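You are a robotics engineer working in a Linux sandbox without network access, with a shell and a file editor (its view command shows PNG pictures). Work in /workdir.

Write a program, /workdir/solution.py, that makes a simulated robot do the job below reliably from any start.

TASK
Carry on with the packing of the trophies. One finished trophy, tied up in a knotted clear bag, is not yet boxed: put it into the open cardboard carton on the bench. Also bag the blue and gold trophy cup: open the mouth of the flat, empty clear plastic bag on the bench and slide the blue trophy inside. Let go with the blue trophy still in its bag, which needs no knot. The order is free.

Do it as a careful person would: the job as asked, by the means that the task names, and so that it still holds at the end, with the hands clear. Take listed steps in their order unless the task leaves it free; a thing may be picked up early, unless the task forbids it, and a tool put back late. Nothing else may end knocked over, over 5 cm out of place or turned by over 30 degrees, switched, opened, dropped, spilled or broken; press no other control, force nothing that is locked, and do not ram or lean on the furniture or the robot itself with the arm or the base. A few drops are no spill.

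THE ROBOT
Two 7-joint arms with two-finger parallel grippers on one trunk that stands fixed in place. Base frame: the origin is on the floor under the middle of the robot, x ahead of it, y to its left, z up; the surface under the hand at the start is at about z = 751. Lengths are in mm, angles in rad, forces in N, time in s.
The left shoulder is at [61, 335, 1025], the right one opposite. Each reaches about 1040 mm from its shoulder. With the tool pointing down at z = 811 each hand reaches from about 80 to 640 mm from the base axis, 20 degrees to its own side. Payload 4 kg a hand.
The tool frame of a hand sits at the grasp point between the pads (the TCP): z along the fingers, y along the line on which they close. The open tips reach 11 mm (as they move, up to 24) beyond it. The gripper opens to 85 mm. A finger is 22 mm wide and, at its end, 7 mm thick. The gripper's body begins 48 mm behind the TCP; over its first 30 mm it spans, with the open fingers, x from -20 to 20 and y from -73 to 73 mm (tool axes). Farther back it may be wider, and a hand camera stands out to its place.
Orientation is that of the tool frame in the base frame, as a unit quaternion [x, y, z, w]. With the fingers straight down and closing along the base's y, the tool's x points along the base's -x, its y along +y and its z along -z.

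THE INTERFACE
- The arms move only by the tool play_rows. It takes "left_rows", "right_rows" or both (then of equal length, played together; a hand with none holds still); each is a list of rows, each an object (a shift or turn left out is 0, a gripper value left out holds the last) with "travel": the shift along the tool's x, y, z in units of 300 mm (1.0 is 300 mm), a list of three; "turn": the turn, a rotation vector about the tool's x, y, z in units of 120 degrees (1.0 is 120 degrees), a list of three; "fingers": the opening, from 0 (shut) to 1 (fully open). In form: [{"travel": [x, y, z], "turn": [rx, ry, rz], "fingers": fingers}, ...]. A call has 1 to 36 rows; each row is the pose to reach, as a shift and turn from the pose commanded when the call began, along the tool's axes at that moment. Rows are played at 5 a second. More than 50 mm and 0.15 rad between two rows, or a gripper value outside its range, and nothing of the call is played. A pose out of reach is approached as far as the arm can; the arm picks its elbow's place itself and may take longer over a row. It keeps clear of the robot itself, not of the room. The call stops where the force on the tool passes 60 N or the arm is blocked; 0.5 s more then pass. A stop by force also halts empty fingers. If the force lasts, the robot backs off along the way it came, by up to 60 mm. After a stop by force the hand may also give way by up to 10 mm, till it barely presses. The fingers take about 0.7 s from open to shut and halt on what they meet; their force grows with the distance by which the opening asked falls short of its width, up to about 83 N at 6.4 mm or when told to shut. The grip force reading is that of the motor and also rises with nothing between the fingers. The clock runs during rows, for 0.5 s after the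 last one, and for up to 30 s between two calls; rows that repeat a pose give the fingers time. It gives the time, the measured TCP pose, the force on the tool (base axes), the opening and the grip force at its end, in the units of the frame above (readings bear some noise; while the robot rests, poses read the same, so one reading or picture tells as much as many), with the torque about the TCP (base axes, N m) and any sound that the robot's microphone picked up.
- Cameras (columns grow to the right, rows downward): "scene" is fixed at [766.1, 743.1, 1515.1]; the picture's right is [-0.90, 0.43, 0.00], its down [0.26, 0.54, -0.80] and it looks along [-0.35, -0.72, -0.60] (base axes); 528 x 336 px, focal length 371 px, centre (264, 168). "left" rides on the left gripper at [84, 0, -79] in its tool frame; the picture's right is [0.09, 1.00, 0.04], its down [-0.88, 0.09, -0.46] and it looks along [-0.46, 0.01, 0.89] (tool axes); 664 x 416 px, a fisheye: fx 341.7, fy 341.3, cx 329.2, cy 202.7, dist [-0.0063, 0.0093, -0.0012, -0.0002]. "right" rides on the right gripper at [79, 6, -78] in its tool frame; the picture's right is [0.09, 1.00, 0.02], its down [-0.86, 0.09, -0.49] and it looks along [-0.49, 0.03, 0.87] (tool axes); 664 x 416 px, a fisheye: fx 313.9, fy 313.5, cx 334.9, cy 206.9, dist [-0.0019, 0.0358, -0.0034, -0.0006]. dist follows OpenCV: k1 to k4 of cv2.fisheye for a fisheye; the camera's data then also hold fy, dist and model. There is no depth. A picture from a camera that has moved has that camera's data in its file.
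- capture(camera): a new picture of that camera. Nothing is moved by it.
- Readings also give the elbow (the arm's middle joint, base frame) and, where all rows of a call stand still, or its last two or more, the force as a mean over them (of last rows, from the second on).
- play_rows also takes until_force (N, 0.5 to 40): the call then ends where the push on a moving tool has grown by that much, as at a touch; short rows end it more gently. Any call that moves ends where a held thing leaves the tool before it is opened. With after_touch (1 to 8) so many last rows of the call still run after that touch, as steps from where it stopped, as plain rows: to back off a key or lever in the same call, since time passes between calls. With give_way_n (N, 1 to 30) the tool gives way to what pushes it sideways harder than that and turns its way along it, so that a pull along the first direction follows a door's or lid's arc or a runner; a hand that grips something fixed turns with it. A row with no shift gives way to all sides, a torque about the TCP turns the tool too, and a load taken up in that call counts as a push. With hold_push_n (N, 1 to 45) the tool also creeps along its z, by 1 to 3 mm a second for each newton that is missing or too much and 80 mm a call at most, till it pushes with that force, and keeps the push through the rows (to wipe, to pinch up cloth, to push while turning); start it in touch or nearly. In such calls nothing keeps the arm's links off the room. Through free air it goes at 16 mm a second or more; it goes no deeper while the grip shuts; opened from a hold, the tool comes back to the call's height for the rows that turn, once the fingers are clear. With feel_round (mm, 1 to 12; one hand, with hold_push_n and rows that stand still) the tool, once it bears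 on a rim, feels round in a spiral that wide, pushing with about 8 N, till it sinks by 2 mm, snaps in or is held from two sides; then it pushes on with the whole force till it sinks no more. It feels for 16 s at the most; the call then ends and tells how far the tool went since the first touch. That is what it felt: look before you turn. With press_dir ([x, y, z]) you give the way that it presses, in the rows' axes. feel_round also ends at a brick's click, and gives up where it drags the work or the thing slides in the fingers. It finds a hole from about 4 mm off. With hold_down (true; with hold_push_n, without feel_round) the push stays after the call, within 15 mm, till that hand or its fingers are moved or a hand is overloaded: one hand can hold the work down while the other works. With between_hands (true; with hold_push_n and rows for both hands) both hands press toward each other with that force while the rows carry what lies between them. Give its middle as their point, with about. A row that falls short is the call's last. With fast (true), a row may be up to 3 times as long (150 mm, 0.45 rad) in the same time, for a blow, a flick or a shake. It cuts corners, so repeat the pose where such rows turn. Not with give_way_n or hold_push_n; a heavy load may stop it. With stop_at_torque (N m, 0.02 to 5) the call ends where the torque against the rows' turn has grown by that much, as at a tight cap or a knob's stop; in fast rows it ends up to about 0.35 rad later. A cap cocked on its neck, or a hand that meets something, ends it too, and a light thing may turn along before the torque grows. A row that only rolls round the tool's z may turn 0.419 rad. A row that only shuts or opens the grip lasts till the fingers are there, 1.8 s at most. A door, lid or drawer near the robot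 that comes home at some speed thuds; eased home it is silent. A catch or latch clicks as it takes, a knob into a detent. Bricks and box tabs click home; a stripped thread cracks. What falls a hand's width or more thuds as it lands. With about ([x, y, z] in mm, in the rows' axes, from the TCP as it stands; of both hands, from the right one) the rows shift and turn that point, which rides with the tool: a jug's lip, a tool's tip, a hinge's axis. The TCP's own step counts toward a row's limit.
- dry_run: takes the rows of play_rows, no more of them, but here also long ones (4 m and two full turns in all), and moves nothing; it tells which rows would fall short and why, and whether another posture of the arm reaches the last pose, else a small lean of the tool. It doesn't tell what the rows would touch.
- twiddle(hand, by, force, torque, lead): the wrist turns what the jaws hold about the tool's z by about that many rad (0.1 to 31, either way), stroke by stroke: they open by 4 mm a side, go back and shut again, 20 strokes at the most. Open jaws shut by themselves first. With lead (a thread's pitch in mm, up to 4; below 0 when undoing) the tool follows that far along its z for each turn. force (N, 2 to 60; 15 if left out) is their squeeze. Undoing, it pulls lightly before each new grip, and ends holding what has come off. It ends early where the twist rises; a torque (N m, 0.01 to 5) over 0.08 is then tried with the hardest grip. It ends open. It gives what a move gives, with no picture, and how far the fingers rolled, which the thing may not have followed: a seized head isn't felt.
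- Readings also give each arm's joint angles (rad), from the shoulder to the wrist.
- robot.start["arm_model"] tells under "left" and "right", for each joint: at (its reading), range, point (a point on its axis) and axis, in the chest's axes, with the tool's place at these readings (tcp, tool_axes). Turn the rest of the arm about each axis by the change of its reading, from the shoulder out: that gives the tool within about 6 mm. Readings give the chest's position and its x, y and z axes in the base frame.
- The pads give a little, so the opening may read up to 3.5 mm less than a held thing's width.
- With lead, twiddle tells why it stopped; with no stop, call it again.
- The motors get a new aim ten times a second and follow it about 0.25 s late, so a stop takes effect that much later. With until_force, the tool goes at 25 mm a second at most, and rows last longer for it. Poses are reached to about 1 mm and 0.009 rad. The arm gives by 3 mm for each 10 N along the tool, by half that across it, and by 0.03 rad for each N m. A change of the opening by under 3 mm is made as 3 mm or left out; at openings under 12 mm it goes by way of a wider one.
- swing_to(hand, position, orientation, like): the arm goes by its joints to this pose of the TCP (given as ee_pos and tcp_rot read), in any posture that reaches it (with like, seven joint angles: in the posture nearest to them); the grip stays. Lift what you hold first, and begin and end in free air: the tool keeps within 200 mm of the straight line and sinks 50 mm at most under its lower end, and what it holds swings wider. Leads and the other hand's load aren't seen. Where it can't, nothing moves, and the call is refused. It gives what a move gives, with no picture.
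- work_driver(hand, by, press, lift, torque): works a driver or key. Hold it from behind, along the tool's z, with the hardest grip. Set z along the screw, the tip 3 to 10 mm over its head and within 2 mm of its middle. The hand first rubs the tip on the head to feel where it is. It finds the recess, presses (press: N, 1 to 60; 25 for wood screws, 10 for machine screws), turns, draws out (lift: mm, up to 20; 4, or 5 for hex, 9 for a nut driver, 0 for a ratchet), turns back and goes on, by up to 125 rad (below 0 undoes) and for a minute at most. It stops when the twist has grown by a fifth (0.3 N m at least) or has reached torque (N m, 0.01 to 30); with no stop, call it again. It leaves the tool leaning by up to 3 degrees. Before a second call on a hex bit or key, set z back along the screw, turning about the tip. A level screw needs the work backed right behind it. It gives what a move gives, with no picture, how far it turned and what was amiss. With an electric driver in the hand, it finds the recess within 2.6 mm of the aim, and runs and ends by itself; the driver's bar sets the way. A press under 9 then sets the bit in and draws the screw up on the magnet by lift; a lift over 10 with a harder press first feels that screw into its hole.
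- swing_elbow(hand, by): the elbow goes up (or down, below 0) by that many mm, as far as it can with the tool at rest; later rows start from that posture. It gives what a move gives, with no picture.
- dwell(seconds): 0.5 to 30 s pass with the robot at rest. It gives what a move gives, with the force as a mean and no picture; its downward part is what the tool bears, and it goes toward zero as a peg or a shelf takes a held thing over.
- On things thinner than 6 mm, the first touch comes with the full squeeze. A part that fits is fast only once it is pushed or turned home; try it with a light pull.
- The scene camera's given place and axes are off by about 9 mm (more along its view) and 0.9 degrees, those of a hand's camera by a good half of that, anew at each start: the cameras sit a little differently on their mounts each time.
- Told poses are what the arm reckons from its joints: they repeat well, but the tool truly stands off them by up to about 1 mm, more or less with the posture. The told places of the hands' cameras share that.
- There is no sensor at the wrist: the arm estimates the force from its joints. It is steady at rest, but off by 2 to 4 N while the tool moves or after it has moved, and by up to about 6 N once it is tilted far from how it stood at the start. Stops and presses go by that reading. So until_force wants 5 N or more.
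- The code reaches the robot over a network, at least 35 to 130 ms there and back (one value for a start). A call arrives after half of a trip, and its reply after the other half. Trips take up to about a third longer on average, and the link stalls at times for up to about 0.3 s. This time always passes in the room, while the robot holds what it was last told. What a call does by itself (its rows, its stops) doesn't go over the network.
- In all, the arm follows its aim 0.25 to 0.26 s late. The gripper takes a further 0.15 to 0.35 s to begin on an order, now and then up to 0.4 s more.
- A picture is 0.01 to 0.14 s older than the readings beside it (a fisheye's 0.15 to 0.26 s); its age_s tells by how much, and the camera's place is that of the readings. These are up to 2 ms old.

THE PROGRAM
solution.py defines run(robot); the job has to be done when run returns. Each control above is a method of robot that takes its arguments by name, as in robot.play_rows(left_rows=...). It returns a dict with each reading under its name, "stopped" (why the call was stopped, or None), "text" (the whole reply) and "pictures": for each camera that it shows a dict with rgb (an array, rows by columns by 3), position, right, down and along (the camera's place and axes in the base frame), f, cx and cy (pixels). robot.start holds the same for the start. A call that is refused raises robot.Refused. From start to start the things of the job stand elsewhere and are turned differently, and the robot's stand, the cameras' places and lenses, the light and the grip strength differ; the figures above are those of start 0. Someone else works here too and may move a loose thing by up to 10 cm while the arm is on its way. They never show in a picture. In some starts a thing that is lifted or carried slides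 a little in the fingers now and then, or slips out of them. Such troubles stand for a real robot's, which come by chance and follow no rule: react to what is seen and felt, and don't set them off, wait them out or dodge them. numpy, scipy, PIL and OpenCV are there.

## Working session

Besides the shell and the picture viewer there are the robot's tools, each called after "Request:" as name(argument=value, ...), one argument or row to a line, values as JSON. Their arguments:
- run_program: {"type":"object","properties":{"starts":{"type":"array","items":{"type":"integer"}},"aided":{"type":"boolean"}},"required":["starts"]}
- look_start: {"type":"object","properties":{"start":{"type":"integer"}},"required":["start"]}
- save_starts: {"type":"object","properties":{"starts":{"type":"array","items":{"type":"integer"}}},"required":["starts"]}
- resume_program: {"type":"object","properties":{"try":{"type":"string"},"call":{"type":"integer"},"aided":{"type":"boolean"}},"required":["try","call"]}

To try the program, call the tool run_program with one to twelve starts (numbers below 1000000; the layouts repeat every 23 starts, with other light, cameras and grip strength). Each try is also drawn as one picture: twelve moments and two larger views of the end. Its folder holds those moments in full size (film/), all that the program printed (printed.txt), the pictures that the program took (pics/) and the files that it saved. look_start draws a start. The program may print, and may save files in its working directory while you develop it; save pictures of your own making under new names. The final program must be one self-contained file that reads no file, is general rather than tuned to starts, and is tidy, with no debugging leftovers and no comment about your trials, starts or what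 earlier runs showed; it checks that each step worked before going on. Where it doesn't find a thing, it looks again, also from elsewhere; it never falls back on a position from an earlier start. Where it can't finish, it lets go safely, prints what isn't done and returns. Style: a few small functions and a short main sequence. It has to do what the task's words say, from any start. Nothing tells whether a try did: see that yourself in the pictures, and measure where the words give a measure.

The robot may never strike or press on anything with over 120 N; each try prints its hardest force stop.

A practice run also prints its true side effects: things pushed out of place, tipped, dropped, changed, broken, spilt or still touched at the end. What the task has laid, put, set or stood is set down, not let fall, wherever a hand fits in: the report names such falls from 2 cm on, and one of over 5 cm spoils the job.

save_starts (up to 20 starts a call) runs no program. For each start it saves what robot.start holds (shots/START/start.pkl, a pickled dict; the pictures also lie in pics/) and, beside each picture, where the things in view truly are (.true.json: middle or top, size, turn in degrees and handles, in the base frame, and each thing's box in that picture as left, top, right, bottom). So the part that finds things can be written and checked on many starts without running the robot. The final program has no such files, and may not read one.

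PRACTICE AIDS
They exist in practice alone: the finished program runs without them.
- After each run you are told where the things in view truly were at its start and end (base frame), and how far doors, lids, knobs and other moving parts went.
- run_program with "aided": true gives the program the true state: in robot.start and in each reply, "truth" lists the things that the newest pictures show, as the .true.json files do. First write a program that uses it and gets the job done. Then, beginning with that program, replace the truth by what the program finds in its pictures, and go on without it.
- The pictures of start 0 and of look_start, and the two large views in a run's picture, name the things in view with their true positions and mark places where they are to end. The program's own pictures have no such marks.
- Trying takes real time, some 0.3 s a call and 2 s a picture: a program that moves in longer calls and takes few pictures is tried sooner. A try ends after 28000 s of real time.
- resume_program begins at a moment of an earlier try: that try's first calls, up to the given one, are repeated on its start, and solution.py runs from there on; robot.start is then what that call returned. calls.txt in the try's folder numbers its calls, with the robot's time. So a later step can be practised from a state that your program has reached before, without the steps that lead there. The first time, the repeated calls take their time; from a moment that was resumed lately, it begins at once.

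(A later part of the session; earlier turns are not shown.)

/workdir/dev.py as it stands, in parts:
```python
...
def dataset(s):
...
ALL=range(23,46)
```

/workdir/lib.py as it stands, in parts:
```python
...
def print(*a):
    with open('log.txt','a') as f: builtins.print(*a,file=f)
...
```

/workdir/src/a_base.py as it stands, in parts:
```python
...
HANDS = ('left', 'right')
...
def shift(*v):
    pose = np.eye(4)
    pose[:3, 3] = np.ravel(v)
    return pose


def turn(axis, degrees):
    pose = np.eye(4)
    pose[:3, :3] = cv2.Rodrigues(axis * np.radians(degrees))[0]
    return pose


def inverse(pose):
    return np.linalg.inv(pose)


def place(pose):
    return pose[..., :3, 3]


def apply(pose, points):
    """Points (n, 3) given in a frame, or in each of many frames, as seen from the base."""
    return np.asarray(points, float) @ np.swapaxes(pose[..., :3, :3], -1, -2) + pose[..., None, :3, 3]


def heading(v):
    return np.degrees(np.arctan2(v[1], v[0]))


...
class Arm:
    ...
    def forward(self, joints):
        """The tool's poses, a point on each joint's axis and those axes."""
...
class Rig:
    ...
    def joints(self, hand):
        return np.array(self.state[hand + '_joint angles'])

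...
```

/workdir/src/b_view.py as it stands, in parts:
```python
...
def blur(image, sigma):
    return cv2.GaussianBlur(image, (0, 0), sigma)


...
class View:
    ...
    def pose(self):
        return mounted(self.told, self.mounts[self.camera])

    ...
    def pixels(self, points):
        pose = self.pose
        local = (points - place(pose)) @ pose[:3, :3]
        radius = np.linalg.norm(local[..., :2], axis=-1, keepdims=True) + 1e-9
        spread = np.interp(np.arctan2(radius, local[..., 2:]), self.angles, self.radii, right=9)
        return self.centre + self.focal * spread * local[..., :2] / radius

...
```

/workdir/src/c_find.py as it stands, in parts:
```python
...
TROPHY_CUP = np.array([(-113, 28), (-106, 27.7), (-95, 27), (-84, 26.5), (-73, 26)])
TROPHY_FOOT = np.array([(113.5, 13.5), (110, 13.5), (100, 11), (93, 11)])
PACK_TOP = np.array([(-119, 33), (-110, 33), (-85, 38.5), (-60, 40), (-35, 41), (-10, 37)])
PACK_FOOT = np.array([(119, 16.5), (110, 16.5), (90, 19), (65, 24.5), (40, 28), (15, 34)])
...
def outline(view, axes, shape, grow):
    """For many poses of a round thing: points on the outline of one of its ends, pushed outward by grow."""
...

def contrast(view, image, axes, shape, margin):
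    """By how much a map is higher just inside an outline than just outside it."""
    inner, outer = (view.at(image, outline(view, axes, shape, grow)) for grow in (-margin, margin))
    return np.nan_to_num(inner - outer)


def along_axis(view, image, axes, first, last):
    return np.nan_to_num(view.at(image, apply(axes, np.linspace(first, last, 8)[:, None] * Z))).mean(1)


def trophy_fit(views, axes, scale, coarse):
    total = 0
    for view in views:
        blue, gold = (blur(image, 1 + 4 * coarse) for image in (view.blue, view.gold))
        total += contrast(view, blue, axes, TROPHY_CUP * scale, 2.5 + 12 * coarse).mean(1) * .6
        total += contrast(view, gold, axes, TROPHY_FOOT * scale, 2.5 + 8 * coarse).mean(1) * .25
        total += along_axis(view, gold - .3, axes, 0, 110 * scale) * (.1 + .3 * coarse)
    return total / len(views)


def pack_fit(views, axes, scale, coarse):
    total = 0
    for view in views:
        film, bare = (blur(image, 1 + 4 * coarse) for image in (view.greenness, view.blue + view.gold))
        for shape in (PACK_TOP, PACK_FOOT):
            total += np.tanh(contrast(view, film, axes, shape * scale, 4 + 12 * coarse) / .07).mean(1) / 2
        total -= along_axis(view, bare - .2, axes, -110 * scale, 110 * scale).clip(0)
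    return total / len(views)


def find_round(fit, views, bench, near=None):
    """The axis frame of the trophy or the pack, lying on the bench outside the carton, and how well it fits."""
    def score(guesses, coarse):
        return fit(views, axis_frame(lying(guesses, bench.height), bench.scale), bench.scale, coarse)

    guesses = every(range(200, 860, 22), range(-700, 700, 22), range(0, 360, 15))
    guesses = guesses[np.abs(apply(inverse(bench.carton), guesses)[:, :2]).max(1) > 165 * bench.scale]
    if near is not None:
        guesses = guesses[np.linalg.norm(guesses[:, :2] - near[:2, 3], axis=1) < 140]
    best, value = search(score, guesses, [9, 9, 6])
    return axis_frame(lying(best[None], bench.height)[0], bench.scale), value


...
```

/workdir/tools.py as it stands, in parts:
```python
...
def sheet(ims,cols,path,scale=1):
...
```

View /workdir/v/s.png

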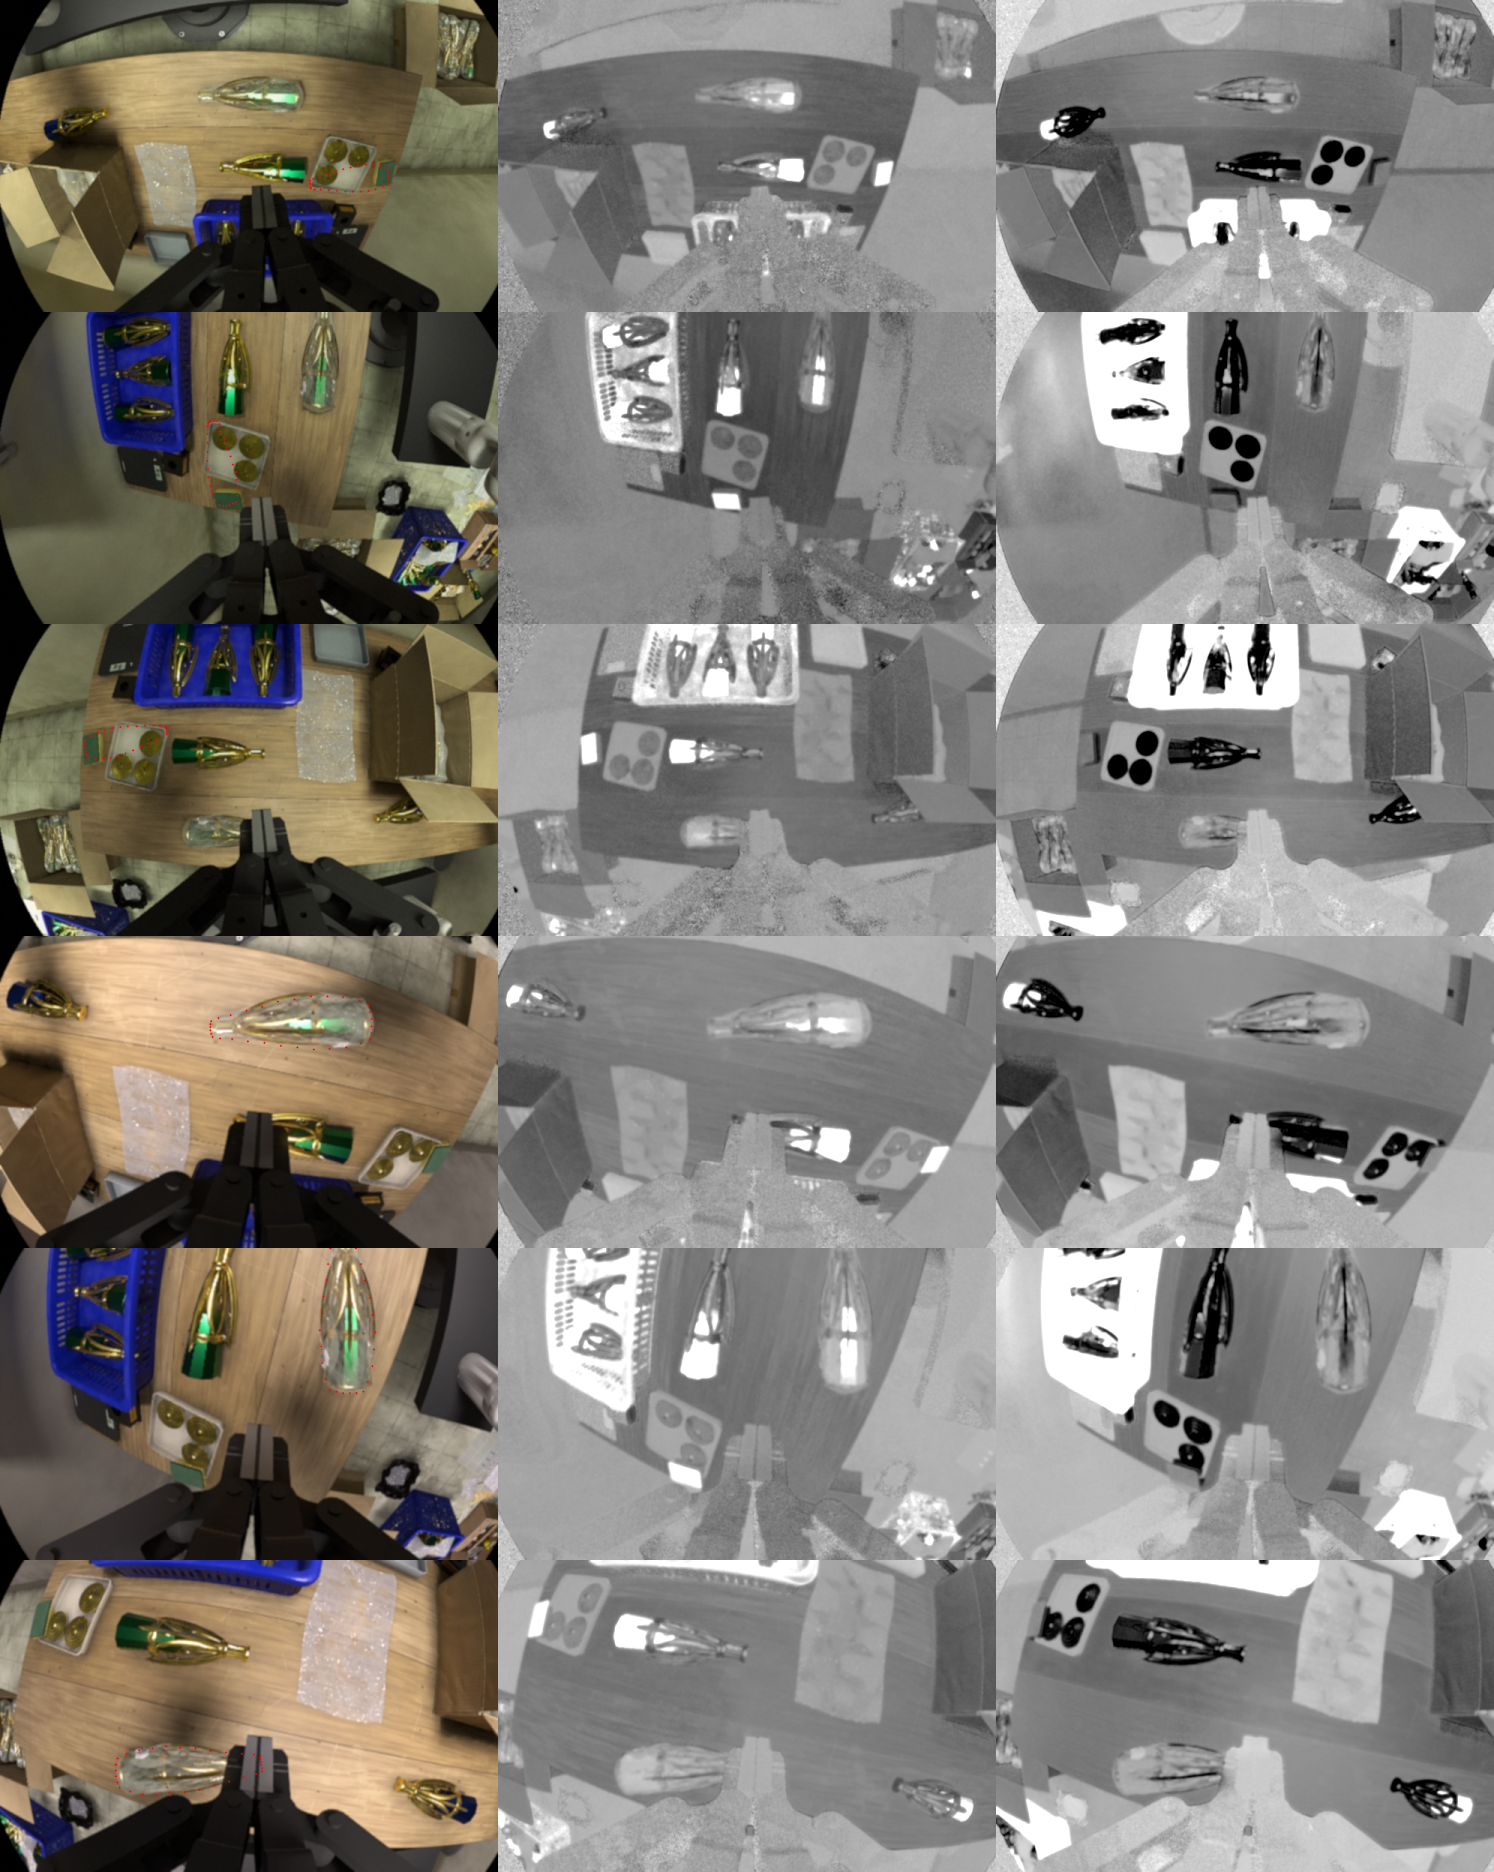

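```bash
cd /workdir && python - <<'EOF'
s=open('src/c_find.py').read()
a=s.index('def contrast'); b=s.index('def find_round')
new='''def contrast(view, image, axes, shape, margin):
    """By how much a map is higher just inside an outline than just outside it."""
    inner, outer = (view.at(image, outline(view, axes, shape, grow)) for grow in (-margin, margin))
    return inner - outer


def along_axis(view, image, axes, first, last):
    return view.at(image, apply(axes, np.linspace(first, last, 8)[:, None] * Z))


def seen_mean(samples):
    """The mean of each row over all views; what could not be seen counts a little against it."""
    samples = np.hstack(samples)
    return np.nansum(samples, 1) / np.where(np.isnan(samples), .3, 1).sum(1)


def trophy_fit(views, axes, scale, coarse):
    cup, foot, stem = [], [], []
    for view in views:
        blue, gold = (blur(image, 1 + 4 * coarse) for image in (view.blue, view.gold))
        cup.append(contrast(view, blue, axes, TROPHY_CUP * scale, 2.5 + 12 * coarse))
        foot.append(contrast(view, gold, axes, TROPHY_FOOT * scale, 2.5 + 8 * coarse))
        stem.append(along_axis(view, gold - .3, axes, 0, 110 * scale))
    return .6 * seen_mean(cup) + .25 * seen_mean(foot) + (.1 + .3 * coarse) * seen_mean(stem)


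def pack_fit(views, axes, scale, coarse):
    film, bare = [], []
    for view in views:
        milky = blur(view.greenness + .3 * view.blueness, 1 + 4 * coarse)
        film += [np.tanh(contrast(view, milky, axes, end * scale, 7 + 10 * coarse) / .1) for end in (PACK_TOP, PACK_FOOT)]
        bare.append(along_axis(view, blur(view.blue + view.gold, 5), axes, -110 * scale, 110 * scale))
    return seen_mean(film) - 2 * np.maximum(seen_mean(bare) - .12, 0)


'''
open('src/c_find.py','w').write(s[:a]+new+s[b:])
EOF
cat > t12.py <<'EOF'
from dev import *
from types import SimpleNamespace as NS
for s in ALL:
    rig,views,tr=dataset(s); k=tr['k']
    B=NS(height=tr['zv'],scale=k,carton=shift(*tr['carton'][:2],tr['zt'])@turn(Z,tr['carton'][2]))
    o=[]
    for fit,idx,name in ((trophy_fit,(3,4,7),'trophy'),(pack_fit,(3,5,9),'pack')):
        vs=[views[i] for i in idx]
        T,f=find_round(fit,vs,B)
        F,g=find_round(lambda v,a,sc,c:fit(v,a,sc,c)-(np.linalg.norm(place(a)-tr[name],axis=1)<120),vs,B)
        o+=[name,(apply(inverse(T),[tr[name]])[0]/k).round(1),round(heading(T[:,2])),round(f,2),'false',round(g,2),place(F)[:2].round()]
    print(s,*o,flush=True)
EOF
python t12.py
```

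```text
23 trophy [4.9 1.3 1.1] 95 0.63 false 0.29 [584. 312.] pack [-3.5 -5.2 -2.1] -94 0.68 false 0.51 [649. 627.]
24 trophy [ 5.5  1.5 -0.2] 80 0.61 false 0.25 [611. 412.] pack [-4.2 -8.8 -7.8] -85 0.75 false 0.54 [680. 151.]
25 trophy [5.3 0.4 0.3] 81 0.62 false 0.22 [595. 410.] pack [-4.4 -8.6 -6.8] -74 0.73 false 0.54 [673. 152.]
26 trophy [ 4.9  0.3 -0.1] 76 0.58 false 0.2 [626. 366.] pack [-3.6 -4.4 -3.4] -95 0.77 false 0.55 [675. 107.]
27 trophy [ 6.3  1.4 -1.3] 75 0.62 false 0.27 [ 573. -257.] pack [-2.7 -6.7  0.6] -95 0.72 false 0.5 [798. 203.]
28 trophy [5.7 1.2 0.4] 73 0.56 false 0.24 [621. 298.] pack [-3.3 -9.3 -6.3] -80 0.57 false 0.42 [734. 644.]
29 trophy [ 4.9  0.4 -1.6] 79 0.6 false 0.22 [609. 419.] pack [-3.8 -7.3 -6.5] -88 0.73 false 0.52 [675. 160.]
30 trophy [5.4 1.4 0.2] 77 0.63 false 0.26 [551. 326.] pack [-4.2 -7.2 -6.5] -72 0.59 false 0.38 [598. -35.]
31 trophy [ 6.   1.  -0.2] 82 0.6 false 0.23 [600. 390.] pack [-3.6 -8.5 -6.3] -76 0.76 false 0.53 [679. 134.]
32 trophy [ 4.4  1.5 -0. ] 98 0.54 false 0.23 [ 506. -277.] pack [-4.1 -5.5 -3.9] -94 0.73 false 0.59 [613. 634.]
33 trophy [ 4.3  1.5 -0.2] 82 0.59 false 0.21 [606. 448.] pack [-5.1 -7.7 -5.4] -74 0.77 false 0.55 [688. 188.]
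34 trophy [ 4.9  1.1 -0.9] 82 0.61 false 0.28 [553. 413.] pack [-3.8 -5.2 -4.7] -86 0.74 false 0.49 [630. 163.]
35 trophy [ 5.4 -0.   0. ] 88 0.58 false 0.21 [469. 563.] pack [-3.7 -7.6 -8.3] -62 0.64 false 0.5 [532. 677.]
36 trophy [ 5.4  0.7 -0.2] 81 0.6 false 0.25 [555. 317.] pack [-4.4 -7.8 -5.5] -67 0.65 false 0.5 [555. 605.]
37 trophy [ 5.9  1.1 -0.6] 82 0.58 false 0.25 [542. 407.] pack [-2.3 -5.9 -2. ] -70 0.75 false 0.48 [625. 152.]
38 trophy [ 6.5  1.1 -0.3] 75 0.61 false 0.23 [620. 310.] pack [-3.1 -9.  -6.7] -73 0.62 false 0.4 [647. -50.]
39 trophy [ 5.9  1.3 -0.7] 75 0.65 false 0.28 [632. 317.] pack [-4.  -8.9 -7.4] -93 0.71 false 0.51 [705. 660.]
40 trophy [ 4.9  0.8 -0.7] 76 0.55 false 0.29 [575. 264.] pack [-3.2 -5.1 -1.2] -91 0.66 false 0.48 [587. 555.]
41 trophy [4.3 1.1 0.1] 94 0.48 false 0.32 [594. 232.] pack [-5.6 -9.1 -6.7] -94 0.61 false 0.51 [652. 510.]
42 trophy [6.6 0.7 0.9] 98 0.59 false 0.25 [547. 405.] pack [-3.1 -5.9 -6.6] -76 0.72 false 0.49 [621. 142.]
43 trophy [ 4.4 -0.3 -0.6] 86 0.58 false 0.23 [ 464. -286.] pack [-4.6 -4.6 -1.6] -75 0.62 false 0.48 [857.  64.]
44 trophy [3.8 0.4 0.1] 101 0.57 false 0.27 [587. 392.] pack [-5.7 -7.9 -5.8] -70 0.72 false 0.52 [667. 134.]
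45 trophy [ 6.   1.4 -0.5] 75 0.56 false 0.24 [602. 303.] pack [-3.5 -7.8 -3.3] -75 0.71 false 0.46 [676. 650.]
```

```bash
cd /workdir && python - <<'EOF'
s=open('src/c_find.py').read()
s=s.replace("""        film += [np.tanh(contrast(view, milky, axes, end * scale, 7 + 10 * coarse) / .1) for end in (PACK_TOP, PACK_FOOT)]
""","""        film += [contrast(view, milky, axes, end * scale, 8 + 10 * coarse) for end in (PACK_TOP, PACK_FOOT)]
""").replace("return seen_mean(film) - 2 *","return seen_mean([np.tanh(step / .04 - .7) for step in film]) - 2 *")
open('src/c_find.py','w').write(s)
s=open('t12.py').read().replace("((trophy_fit,(3,4,7),'trophy'),(pack_fit,(3,5,9),'pack'))","((pack_fit,(3,5,9),'pack'),(pack_fit,(3,5,7,9,11),'pack'))")
open('t12.py','w').write(s)
EOF
python t12.py
```

```text
23 pack [-3.5 -5.2 -1.8] -96 0.79 false 0.42 [645. 621.] pack [-3.3 -5.7 -0.2] -92 0.69 false 0.39 [645. 621.]
24 pack [-3.5 -6.4 -1.3] -82 0.85 false 0.46 [679. 149.] pack [-3.5 -5.8 -1.4] -83 0.68 false 0.32 [673.  52.]
25 pack [-3.8 -7.4 -1.5] -74 0.85 false 0.49 [674. 151.] pack [ -4.7  -7.7 -10. ] -72 0.65 false 0.28 [675. 154.]
26 pack [-3.4 -4.4 -1.7] -96 0.9 false 0.47 [676. 105.] pack [-3.3 -4.2 -1.1] -96 0.77 false 0.22 [681. 103.]
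27 pack [-2.8 -5.6  0.3] -96 0.84 false 0.46 [795. 201.] pack [-2.8 -5.4 -0.2] -96 0.57 false 0.27 [641. 555.]
28 pack [-2.9 -8.7 -3.1] -80 0.6 false 0.42 [728. 640.] pack [ -37.  -311.  -327.5] 92 0.39 false 0.39 [728. 640.]
29 pack [-3.3 -5.7 -2. ] -87 0.85 false 0.45 [674. 157.] pack [-3.1 -5.8 -0.7] -86 0.71 false 0.22 [667.  63.]
30 pack [-3.9 -7.4 -3.6] -72 0.7 false 0.38 [ 347. -552.] pack [-3.8 -7.9 -3. ] -73 0.58 false 0.17 [615. 705.]
31 pack [-3.  -7.8 -1.1] -75 0.87 false 0.45 [683. 131.] pack [-2.9 -7.3 -0.3] -74 0.7 false 0.25 [686. 135.]
32 pack [-4.  -5.6 -2.5] -95 0.84 false 0.59 [612. 635.] pack [-3.9 -5.5 -1.5] -95 0.68 false 0.48 [614. 631.]
33 pack [-4.9 -7.3 -3. ] -73 0.92 false 0.47 [690. 187.] pack [-4.9 -6.7 -3.1] -73 0.72 false 0.29 [695. 190.]
34 pack [-3.5 -5.4 -2.4] -86 0.86 false 0.37 [631. 162.] pack [-3.5 -5.2 -1.7] -86 0.73 false 0.28 [623.  65.]
35 pack [-3.3 -6.6 -4.7] -63 0.75 false 0.49 [531. 672.] pack [-3.3 -6.3 -4.8] -62 0.66 false 0.44 [531. 672.]
36 pack [-4.1 -6.7 -3.4] -66 0.76 false 0.46 [556. 601.] pack [-3.8 -2.1 -0.3] -65 0.6 false 0.37 [557. 601.]
37 pack [-2.2 -5.4 -1.3] -70 0.86 false 0.34 [620.  51.] pack [-2.1 -7.   0.1] -71 0.73 false 0.19 [616.  49.]
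38 pack [-3.  -8.5 -5.6] -73 0.66 false 0.39 [797.  18.] pack [-3.3 -3.8 -8.7] -71 0.49 false 0.27 [701. 662.]
39 pack [-3.2 -6.5 -0.5] -92 0.8 false 0.47 [704. 658.] pack [-3.2 -6.5 -0.6] -92 0.66 false 0.42 [704. 658.]
40 pack [-3.2 -4.7 -1.1] -91 0.78 false 0.44 [590. 550.] pack [-3.1 -4.5 -0.2] -91 0.63 false 0.41 [592. 549.]
41 pack [-5.3 -8.5 -3.7] -93 0.7 false 0.44 [653. 504.] pack [-5.  -8.3 -1.1] -95 0.53 false 0.39 [651. 502.]
42 pack [-2.7 -5.5 -3. ] -76 0.83 false 0.44 [622. 140.] pack [-2.5 -5.8 -1.7] -76 0.69 false 0.25 [608.  39.]
43 pack [-4.5 -5.1 -0.6] -72 0.72 false 0.46 [854.  52.] pack [-4.5 -4.7 -0.4] -73 0.62 false 0.27 [597.  72.]
44 pack [-5.3 -5.9 -1.8] -68 0.85 false 0.46 [667. 132.] pack [-5.2 -6.4 -1.2] -68 0.72 false 0.26 [659.  32.]
45 pack [-3.4 -6.9 -2. ] -74 0.83 false 0.31 [676. 649.] pack [-3.2 -6.2 -0. ] -75 0.68 false 0.21 [676. 651.]
```

```bash
cd /workdir && python - <<'EOF'
s=open('src/c_find.py').read()
a=s.index('def pack_fit'); b=s.index('def find_round')
new='''def pack_fit(views, axes, scale, coarse):
    film, bare = [], []
    for view in views:
        milky, shiny = blur(view.greenness + .3 * view.blueness, 1 + 4 * coarse), blur(view.blue + view.gold, 4)
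        for end in (PACK_TOP * scale, PACK_FOOT * scale):
            film.append(np.tanh(contrast(view, milky, axes, end, 8 + 10 * coarse) / .04 - .7))
            bare += [view.at(shiny, outline(view, axes, end, grow)) for grow in (-20, 12)]
    return seen_mean(film) - 2 * np.maximum(seen_mean(bare) - .05, 0)


'''
open('src/c_find.py','w').write(s[:a]+new+s[b:])
s=open('t12.py').read().replace("(3,5,7,9,11)","(3,)")
open('t12.py','w').write(s)
EOF
python t12.py; cat lib.py e9.py e11.py
```

```text
23 pack [-3.4 -5.3 -1.7] -96 0.79 false 0.48 [643. 618.] pack [-3.4 -8.4 -1.1] -93 0.92 false 0.56 [645. 618.]
24 pack [-3.5 -6.4 -1.3] -82 0.85 false 0.45 [679. 150.] pack [-3.6 -9.5 -2.4] -84 0.92 false 0.61 [665.  71.]
25 pack [-3.8 -7.4 -1.5] -74 0.85 false 0.49 [674. 151.] pack [-3.7 -8.4 -1. ] -73 0.94 false 0.6 [573. 161.]
26 pack [-3.4 -4.4 -1.5] -96 0.9 false 0.47 [676. 106.] pack [-3.4 -6.  -1.2] -95 0.95 false 0.57 [582. 121.]
27 pack [-2.8 -5.7  0.2] -96 0.84 false 0.46 [795. 201.] pack [-2.8 -4.3  0. ] -96 0.8 false 0.57 [ 307. -338.]
28 pack [-2.9 -8.7 -3. ] -80 0.6 false 0.44 [728. 638.] pack [-2.7 -9.8 -0.4] -78 0.72 false 0.6 [726. 638.]
29 pack [-3.3 -5.6 -1.9] -86 0.85 false 0.44 [674. 157.] pack [-3.2 -7.4 -1.7] -87 0.93 false 0.58 [657.  85.]
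30 pack [-3.9 -7.4 -3.5] -72 0.7 false 0.33 [598. -34.] pack [-3.6 -9.  -1.3] -71 0.87 false 0.54 [182. 437.]
31 pack [-3.  -7.8 -1.1] -75 0.87 false 0.45 [683. 131.] pack [-3.  -8.7 -0.9] -73 0.95 false 0.62 [576. 142.]
32 pack [-4.  -5.5 -2.7] -95 0.84 false 0.49 [614. 628.] pack [-3.9 -7.9 -1.6] -94 0.91 false 0.55 [224. 449.]
33 pack [-4.9 -7.3 -3. ] -73 0.92 false 0.47 [690. 187.] pack [-5.  -9.4 -4.4] -71 0.93 false 0.6 [674. 111.]
34 pack [-3.6 -5.5 -2.5] -86 0.86 false 0.37 [631. 161.] pack [-3.4 -6.  -1.3] -87 0.95 false 0.52 [608.  79.]
35 pack [-3.4 -6.8 -4.8] -62 0.75 false 0.42 [ 600. -734.] pack [-3.1 -9.6 -2.7] -61 0.88 false 0.68 [ 670. -723.]
36 pack [-4.2 -6.8 -3.5] -66 0.76 false 0.32 [599.   6.] pack [-4.  -8.  -1.6] -65 0.91 false 0.74 [212. 403.]
37 pack [-2.3 -5.3 -1.7] -71 0.86 false 0.34 [619.  51.] pack [-2.2 -7.  -1.4] -70 0.97 false 0.54 [619.  58.]
38 pack [-3.  -8.4 -5.7] -72 0.66 false 0.36 [717. 665.] pack [-2.5 -9.  -1.4] -71 0.73 false 0.68 [243. 413.]
39 pack [-3.3 -6.7 -0.7] -92 0.81 false 0.45 [699. 651.] pack [-3.2 -8.6 -0.4] -91 0.88 false 0.59 [691. 652.]
40 pack [-3.2 -4.9 -1. ] -91 0.78 false 0.3 [594. 549.] pack [-3.1 -7.  -0.3] -89 0.9 false 0.42 [782. -41.]
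41 pack [-5.3 -8.6 -3.8] -93 0.7 false 0.32 [577. 673.] pack [ -5.  -10.2  -1.2] -93 0.77 false 0.52 [730.  78.]
42 pack [-2.6 -5.5 -2.5] -76 0.83 false 0.44 [622. 141.] pack [-2.5 -7.9 -1.6] -76 0.94 false 0.46 [605.  45.]
43 pack [-4.5 -4.8 -0.5] -72 0.72 false 0.47 [852.  52.] pack [-4.5 -3.6 -0.2] -77 0.84 false 0.72 [ 631. -731.]
44 pack [-5.3 -5.9 -1.8] -68 0.85 false 0.46 [667. 132.] pack [-5.3 -7.2 -1.9] -68 0.94 false 0.59 [656.  41.]
45 pack [-3.4 -7.  -2.2] -74 0.83 false 0.28 [627. -14.] pack [-3.3 -9.8 -1. ] -72 0.9 false 0.66 [869. -23.]
import numpy as np, cv2, time, pickle
from scipy.spatial.transform import Rotation as Rot
np.set_printoptions(precision=1, suppress=True, linewidth=160)
import builtins
def say(*a): builtins.print(*a); print(*a)
def print(*a):
    with open('log.txt','a') as f: builtins.print(*a,file=f)
UP = np.array([0., 0., 1.])
def unit(v):
    v = np.asarray(v, float); return v/np.linalg.norm(v)
def frame(z, x):
    z = unit(z); x = np.asarray(x, float); x = unit(x - z*(x@z))
    return np.column_stack([x, np.cross(z, x), z])
def rotz(deg): return Rot.from_euler('z', deg, degrees=True).as_matrix()
def rot(axis, deg): return Rot.from_rotvec(unit(axis)*np.radians(deg)).as_matrix()
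DOWN = frame([0,0,-1],[-1,0,0])
class Rig:
    def __init__(s, robot):
        s.robot = robot; s.last = robot.start; s.cmd = {}; s.n = 0; s.t0 = time.time(); s.shots=[]
        for h in ('left','right'): s.sync(h)
    def pose(s, h):
        return np.array(s.last[h+'_ee_pos']), Rot.from_quat(s.last[h+'_tcp_rot']).as_matrix()
    def sync(s, h): s.cmd[h] = s.pose(h)
    def log(s, tag, hands):
        r = s.last
        for h in hands:
            print(f"[{s.n}] t={r['time']:.1f} rt={time.time()-s.t0:.0f} {tag} {h[0]} p={r[h+'_ee_pos']} err={np.array(r[h+'_ee_pos'])-s.cmd[h][0]} F={r[h+'_ft_force']} T={r[h+'_wrist_torque']} o={r[h+'_opening']} g={r[h+'_finger_force']} stop={r['stopped']}")
    def move(s, left=None, right=None, step=45., turn=0.14, tag='', hold=0, **opt):
        goals = {h: g for h, g in (('left', left), ('right', right)) if g is not None}
        n = 1; plan = {}
        for h, g in goals.items():
            p0, R0 = s.cmd[h]
            p = p0 if g[0] is None else np.asarray(g[0], float); R = R0 if g[1] is None else g[1]
            w = Rot.from_matrix(R0.T@R).as_rotvec()
            n = max(n, int(np.ceil(np.linalg.norm(p-p0)/step)), int(np.ceil(np.linalg.norm(w)/turn)))
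            plan[h] = (p0, R0, p, w, g[2] if len(g) > 2 else None)
        paths = {h: [(p0+(p-p0)*u, R0@Rot.from_rotvec(w*u).as_matrix(), f) for u in list(np.arange(1, n+1)/n)+[1]*hold] for h, (p0, R0, p, w, f) in plan.items()}
        return s.play(paths, tag, **opt)
    def play(s, paths, tag='', **opt):
        n = len(next(iter(paths.values())))
        for i in range(0, n, 36):
            args = {}
            for h, path in paths.items():
                p0, R0 = s.cmd[h]; rows = []
                for p, R, f in path[i:i+36]:
                    row = {'travel': (R0.T@(p-p0)/300).tolist(), 'turn': (Rot.from_matrix(R0.T@R).as_rotvec()/np.radians(120)).tolist()}
                    if f is not None: row['fingers'] = float(np.clip(f/85, 0, 1))
                    rows.append(row)
                args[h+'_rows'] = rows
            s.last = s.robot.play_rows(**args, **opt); s.n += 1
            for h, path in paths.items(): s.cmd[h] = path[i:i+36][-1][:2]
            s.log(tag, paths)
            extra=[l for l in s.last['text'].split('\n') if not l.startswith(('left_','right_','time','chest','left joints','right joints'))]
            if extra: print('     ', ' | '.join(extra)[:500])
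            for h in paths:
                if s.last['stopped'] or opt.get('hold_push_n') or opt.get('give_way_n') or np.linalg.norm(s.pose(h)[0]-s.cmd[h][0])>6: s.sync(h)
            if s.last['stopped']: break
        return s.last
    def grip(s, h, mm, hold=0, **k): return s.move(**{h: (None, None, mm)}, hold=hold, tag='grip', **k)
    def look(s, cam):
        r = s.robot.capture(camera=cam); s.n += 1
        print(f'[{s.n}] capture', cam)
        s.truth = r.get('truth')
        return r['pictures'][cam]
    def show(s, *names):
        for t in s.truth or []:
            if any(n in t['name'] for n in names): print('      TRUE', {k:v for k,v in t.items() if k not in ('box',)})
def thing(T, name, pick=None):
    L=[t for t in T if t['name']==name]
    return min(L,key=pick) if pick else L[0]
class Chain:
    def __init__(s, start, side):
        m = start['arm_model'][side]
        A = np.array(start['chest axes']).T; o = np.array(start['chest position'])
        s.at = np.array(m['at']); s.lim = np.array(m['range'])
        s.pt = np.array(m['point'])@A.T+o; s.ax = np.array([unit(a) for a in m['axis']])@A.T
        s.tcp = A@np.array(m['tcp'])+o; s.R = Rot.from_quat(start[side+'_tcp_rot']).as_matrix()
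    def fk(s, q):
        Rs = Rot.from_rotvec(s.ax*(np.asarray(q)-s.at)[:, None]).as_matrix()
        R = np.eye(3); t = np.zeros(3); P = []; W = []
        for i in range(7):
            P.append(R@s.pt[i]+t); W.append(R@s.ax[i])
            t = t+R@(s.pt[i]-Rs[i]@s.pt[i]); R = R@Rs[i]
        return R@s.tcp+t, R@s.R, np.array(P), np.array(W)
    def ik(s, p, R, q0, pull=None, it=60):
        q = np.array(q0, float)
        for i in range(it):
            pp, RR, P, W = s.fk(q)
            e = np.r_[(p-pp)/300, Rot.from_matrix(R@RR.T).as_rotvec()]
            J = np.vstack([np.cross(W, pp-P).T/300, W.T])
            Ji = J.T@np.linalg.inv(J@J.T+1e-3*np.eye(6))
            d = Ji@e
            if pull is not None and i<it-15: d += (np.eye(7)-Ji@J)@(pull-q)*0.3
            elif np.abs(e).max()<1e-4: break
            q = np.clip(q+d*min(1, 0.4/np.abs(d).max()), s.lim[:, 0], s.lim[:, 1])
        return q, np.linalg.norm(e)
OUT = frame([0,0,-1],[1,0,0])
def aim(yaw, pitch, roll=0):
    "tool pointing along yaw, pitch deg below level, camera on top"
    return rotz(yaw)@rot([0,1,0],pitch-90)@OUT@rotz(roll)
def swing(g, h, p, R, seed=None):
    c = Chain(g.robot.start, h) if 'arm_model' in g.robot.start else None
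    p=np.array(p,float)
    if seed is None:
        sg = 1 if h=='right' else -1
        w = p-R[:,2]*310
        seed = np.array([sg*np.arctan2(w[1]+330*sg, w[0]-60), .4, 0, 1.5, 0, 1.2, 0])
    q, e = c.ik(p, R, seed, pull=np.array(seed))
    try:
        g.last = g.robot.swing_to(hand=h, position=p.tolist(), orientation=Rot.from_matrix(R).as_quat().tolist(), like=q.tolist())
    except g.robot.Refused as ex:
        print('REFUSED', ex, np.round(q,2).tolist(), e); g.n+=1; return False
    g.n += 1; g.cmd[h]=(p,R); g.log('swing', [h]); print('      like',np.round(q,2).tolist(), round(e,3), 'got', g.last[h+'_joint angles']); g.sync(h)
    return True
def bagframe(T, zt):
    C = np.array(thing(T,'clear plastic bag')['corners']); C=C[np.argsort(C[:,0])]; m = (C[0]+C[1])/2; m[2]=zt
    a = unit((C[2]+C[3]-C[1]-C[0])*[1,1,0]); return m, a, np.cross(UP,a)
def watch(g,m):
    swing(g,'right',[350,-60,m[2]+300],aim(15,60,180),seed=[1.2,0.3,0,2,0,1,2.5])
    g.move(right=(m+[-130,-20,90], aim(10,38,180)))
def project(c,P):
    d=np.asarray(P,float)-c['position']; x,y,z=d@c['right'],d@c['down'],d@c['along']
    if 'dist' not in c: return np.stack([c['cx']+c['f']*x/z,c['cy']+c['f']*y/z],-1)
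    r=np.hypot(x,y)+1e-9; t=np.arctan2(r,z); k=c['dist']; t=t*(1+k[0]*t**2+k[1]*t**4+k[2]*t**6+k[3]*t**8)
    return np.stack([c['cx']+c['f']*t*x/r,c['cy']+c['fy']*t*y/r],-1)
def trophy_truth(c,T):
    t=thing(T,'trophy cup',lambda t:t['centre'][0]); o=np.array(t['centre']); k=t['size'][2]/227
    i,j=np.meshgrid(np.arange(-150,150.),np.arange(-150,150.)); P=o+np.dstack([i,j,0*i+8*k])
    im=cv2.remap(c['rgb'],project(c,P).astype(np.float32),None,cv2.INTER_LINEAR).astype(float)
    M=(im[...,2]>1.3*im[...,0]+5)&(np.hypot(i,j)>75*k)&(np.hypot(i,j)<100*k)
    return o,np.degrees(np.arctan2(-j[M].mean(),-i[M].mean())),k
def pinch(g,zt,k,tries=((36,4,14),(36,4,14),(44,4,14))):
    for op, f, d in tries:
        m,a,b = bagframe(g.truth,zt); R=frame(-UP,-a)
        q = m+a*d
        g.move(left=(q+[0,0,50], R, op*k),hold=2)
        g.move(left=(q+[0,0,28], R))
        r0=g.move(left=(None,None), hold=4, hold_push_n=f)
        r=g.grip('left',0,hold=1, hold_push_n=f)
        say('pinch',op,f,round(k,2),r['left_ft_force'],r['left_opening'],r['left_finger_force'],round(time.time()-g.t0))
        r=g.move(left=(q+[0,0,80], R), step=15)
        g.look('left')
        if r['left_opening']>0.7: break
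    return q,a,b,R
def tro(g): return thing(g.truth,'trophy cup',lambda t:np.hypot(t['centre'][0]-450,t['centre'][1]+50))
def run(robot):
    g = Rig(robot); g.truth = T = robot.start['truth']
    zt = thing(T,'packing carton')['foot_top_z'][0]
    m,a,b = bagframe(T,zt)
    c,yaw,k = trophy_truth(robot.start['pictures']['right'],T); L=227*k
    F=aim(yaw,5); u = F[:,2]; rim = c-u*L/2; side=np.cross(UP,u)
    R = aim(yaw+6,20); p = rim - side*30*k + R[:,2]*10+UP*7
    relR=F.T@R; relp=F.T@(p-rim)
    swing(g,'right',[330,-200,zt+350],aim(20,90))
    g.move(left=(m+[20,0,100], DOWN), right=([380,-340,zt+250],aim(90,60)))
    g.move(right=(p-R[:,2]*80+[0,0,30],R,24))
    g.move(right=(p-R[:,2]*55,R,24))
    g.move(right=(p,R),step=10)
    r=g.grip('right',0,hold=2); say(r['right_opening'],r['right_finger_force'])
    g.move(right=(p+[0,0,120],R),step=25)
    ya=np.degrees(np.arctan2(a[1],a[0]))
    def hand(M,s,pitch,f=None):
        F=aim(ya,pitch); return (M+F[:,2]*(s-L)+F@relp, F@relR, f)
    g.move(right=hand(m+[-50,-60,120],-40,55),step=30,turn=0.1)
    q,a,b,RL=pinch(g,zt,k,((42,4,14),)*3)
    say(repr(dict(zt=zt,k=k,q=q.tolist(),a=a.tolist(),ya=ya,relp=relp.tolist(),relq=Rot.from_matrix(relR).as_quat().tolist())))
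    def lip(h,fwd,lean):
        RR=rot(b,lean)@RL; return (q+a*fwd+UP*h-RR[:,2]*24, RR, None)
    def state(s):
        pitch=np.interp(s,[-40,0,60,130,L+35],[33,25,15,8,5]); h=np.interp(s,[0,100,L+35],[110,120,110]); fwd=np.interp(s,[0,100,L+35],[60,60,10])
        off=np.interp(s,[0,60,150],[30,30,47*k]); F=aim(ya,pitch)
        M=q+a*fwd+UP*h-F[:,0]*off-F[:,2]*22
        return lip(h,fwd,np.interp(s,[0,L],[10,22])), hand(M,s,pitch)
    g.move(left=state(-40)[0],step=15)
    g.move(right=state(-40)[1],step=20)
    g.look('left'); g.look('right'); say(g.n,tro(g))
    S=[-40,0,40,80,120,160,200,L,L+35]
    for s0,s1 in zip(S,S[1:]):
        P=[state(s) for s in np.linspace(s0,s1,6)[1:]]
        r=g.play({'left':[x[0] for x in P],'right':[x[1] for x in P]})
        g.look('left'); g.look('right')
        say(round(s1),r['left_opening'],r['left_ft_force'],r['right_opening'],r['right_ft_force'],r['stopped'],round(time.time()-g.t0))
        if r['left_ft_force'][0]>10: break
D={'zt': 855.0, 'k': 1.118942731277533, 'q': [503.98531062853226, 82.64116037265478, 855.0], 'a': [0.9989507591808753, 0.04579716947534099, 0.0], 'ya': 2.6249026404811415, 'relp': [4.380685889380309, 32.45829823506225, 8.997886605512893], 'relq': [0.05109538510878955, -0.13034731060999627, -0.011327574164304192, 0.9900861206485413]}
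def run(robot):
    g=Rig(robot); zt=D['zt']; k=D['k']; a=np.array(D['a']); b=np.cross(UP,a); q=np.array(D['q'])
    def st(t): r=g.last; say(t,r['left_opening'],r['left_ft_force'],r['right_opening'],r['right_ft_force'],r['stopped'],round(time.time()-g.t0))
    pl,RL=g.cmd['left']; pr,RR=g.cmd['right']
    g.move(left=(pl-a*10-UP*8,RL),right=(pr+a*15-UP*8,RR),step=8); st('deeper')
    g.look('right'); g.look('scene')
    g.grip('right',22,hold=2); st('open')
    pr,RR=g.cmd['right']
    g.move(right=(pr-RR[:,2]*70,RR),step=12); st('out')
    g.look('right'); g.look('left'); g.show('bag','trophy cup')
    g.move(right=(pr-RR[:,2]*120+b*30,RR),step=20); st('out')
    g.look('right'); g.look('left'); g.look('scene')
    g.grip('left',30,hold=2); st('open left')
    pl,RL=g.cmd['left']
    g.move(left=(pl+UP*100,RL),step=20)
    g.look('right'); g.look('scene')
    g.move(left=(q+a*150+UP*250,DOWN))
    g.look('left'); g.show('bag','trophy cup')
```

```bash
cd /workdir && python - <<'EOF'
from dev import *
for t in truth_of(23): print({k:v for k,v in t.items() if k not in('box',)})
rig,views,tr=dataset(23)
for h in HANDS:
    a=rig.arms[h]; T,P,W=a.forward(np.zeros((1,7))); print(h,P[0],place(T)); print(a.limits)
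EOF
cat > t13.py <<'EOF'
from dev import *
ims=[]
def hand_spheres(o):
    g=o/2
    S=[(0,s*y,z,r) for s in(-1,1) for y,z,r in((g+3,24-o*.15-10,11),(g+7,-12,14),(g*.7+17,-38,18),(g*.3+40,-65,21))]
    return np.array(S+[(0,0,-85,40),(0,0,-130,42),(0,0,-180,44),(0,0,-240,44),(84,0,-88,26),(55,0,-120,26),(66,-25,-165,34),(66,25,-165,34)])
for s in (23,26,28,30):
    rig,views,tr=dataset(s); v=views[11]; im=cv2.resize(v.rgb,None,fx=2,fy=2,interpolation=cv2.INTER_CUBIC)
    for h in HANDS:
        T,P,W=rig.arms[h].forward(rig.joints(h)[None]); S=hand_spheres(0)
        C=np.r_[apply(T[0],S[:,:3]),np.linspace(P[0,1],P[0,3],7),np.linspace(P[0,3],P[0,5],6)]; R=np.r_[S[:,3],[50]*13]
        for c,r in zip(C,R):
            p=v.pixels(c[None])[0]*2+.5; cv2.circle(im,tuple(np.int32(p)),int(2*r*v.focal[0]/((c-place(v.pose))@v.pose[:3,2])),(255,0,0),1)
    ims.append(im)
sheet(ims,2,'v/s.png')
EOF
python t13.py
```

```text
{'name': 'knotted trophy pack', 'centre': [364.0, 293.0, 775.0], 'size': [87.0, 88.0, 247.0], 'yaw': -1.0, 'tilt': 85, 'foot_top_z': [705.0, 845.0]}
{'name': 'packing carton', 'centre': [704.0, -302.0, 822.0], 'size': [293.0, 283.0, 142.0], 'yaw': -83.0, 'tilt': 0, 'foot_top_z': [751.0, 893.0]}
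{'name': 'trophy cup', 'centre': [398.0, -217.0, 783.0], 'size': [84.0, 88.0, 227.0], 'yaw': 86.0, 'tilt': 85, 'foot_top_z': [731.0, 836.0]}
{'name': 'clear plastic bag', 'centre': [660.0, 24.0, 753.0], 'corners': [[823.0, 90.0, 755.0], [512.0, 111.0, 752.0], [498.0, -49.0, 753.0], [809.0, -70.0, 755.0]], 'top_z': 760.0}
{'name': 'packing carton near flap', 'centre': [512.0, -327.0, 944.0], 'handles': [[465.0, -333.0, 983.0]], 'moves': 'turns', 'axis': [0.13, -0.99, 0.0], 'pivot': [565.0, -320.0, 899.0], 'now': 140.3, 'shut_open': [0.0, 140.0]}
{'name': 'packing carton left flap', 'centre': [680.0, -119.0, 953.0], 'handles': [[676.0, -84.0, 1002.0]], 'moves': 'turns', 'axis': [-0.99, -0.13, 0.0], 'pivot': [685.0, -159.0, 895.0], 'now': 125.1, 'shut_open': [0.0, 125.0]}
{'name': 'trophy cup', 'centre': [585.0, 314.0, 783.0], 'size': [84.0, 88.0, 227.0], 'yaw': -104.0, 'tilt': 85, 'foot_top_z': [731.0, 836.0]}
{'name': 'trophy lid', 'centre': [626.0, -193.0, 794.0], 'size': [73.0, 71.0, 24.0], 'yaw': -68.0, 'tilt': 85, 'foot_top_z': [756.0, 832.0]}
{'name': 'bagged trophy', 'centre': [640.0, -308.0, 788.0], 'corners': [[669.0, -176.0, 788.0], [570.0, -190.0, 805.0], [611.0, -424.0, 781.0], [671.0, -444.0, 774.0]], 'top_z': 851.0}
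{'name': 'trophy cup', 'centre': [641.0, -311.0, 790.0], 'size': [84.0, 88.0, 227.0], 'yaw': -68.0, 'tilt': 85, 'foot_top_z': [736.0, 843.0]}
{'name': 'packing carton right flap', 'centre': [724.0, -462.0, 963.0], 'handles': [[726.0, -477.0, 1022.0]], 'moves': 'turns', 'axis': [0.99, 0.13, 0.0], 'pivot': [722.0, -445.0, 895.0], 'now': 104.0, 'shut_open': [0.0, 110.0]}
left [[  60.1   329.98  896.4 ]
 [  60.12  335.38 1024.8 ]
 [  60.06  341.73 1235.19]
 [  60.05  335.37 1445.59]
 [  60.13  329.02 1654.09]
 [  60.14  328.86 1760.01]
 [  60.22  328.65 1927.41]] [[  60.26  328.65 2069.51]]
[[-3.05 -2.2  -3.05  0.03 -3.05 -2.04 -3.05]
 [ 3.05  2.2   3.05  2.53  3.05  2.04  3.05]]
right [[  59.9  -330.02  896.4 ]
 [  59.93 -335.34 1024.8 ]
 [  59.92 -341.74 1235.2 ]
 [  59.93 -335.31 1445.53]
 [  59.89 -329.03 1653.95]
 [  59.85 -328.86 1759.88]
 [  59.84 -328.66 1927.39]] [[  59.81 -328.66 2069.39]]
[[-3.05 -2.2  -3.05  0.03 -3.05 -2.04 -3.05]
 [ 3.05  2.2   3.05  2.53  3.05  2.04  3.05]]
```

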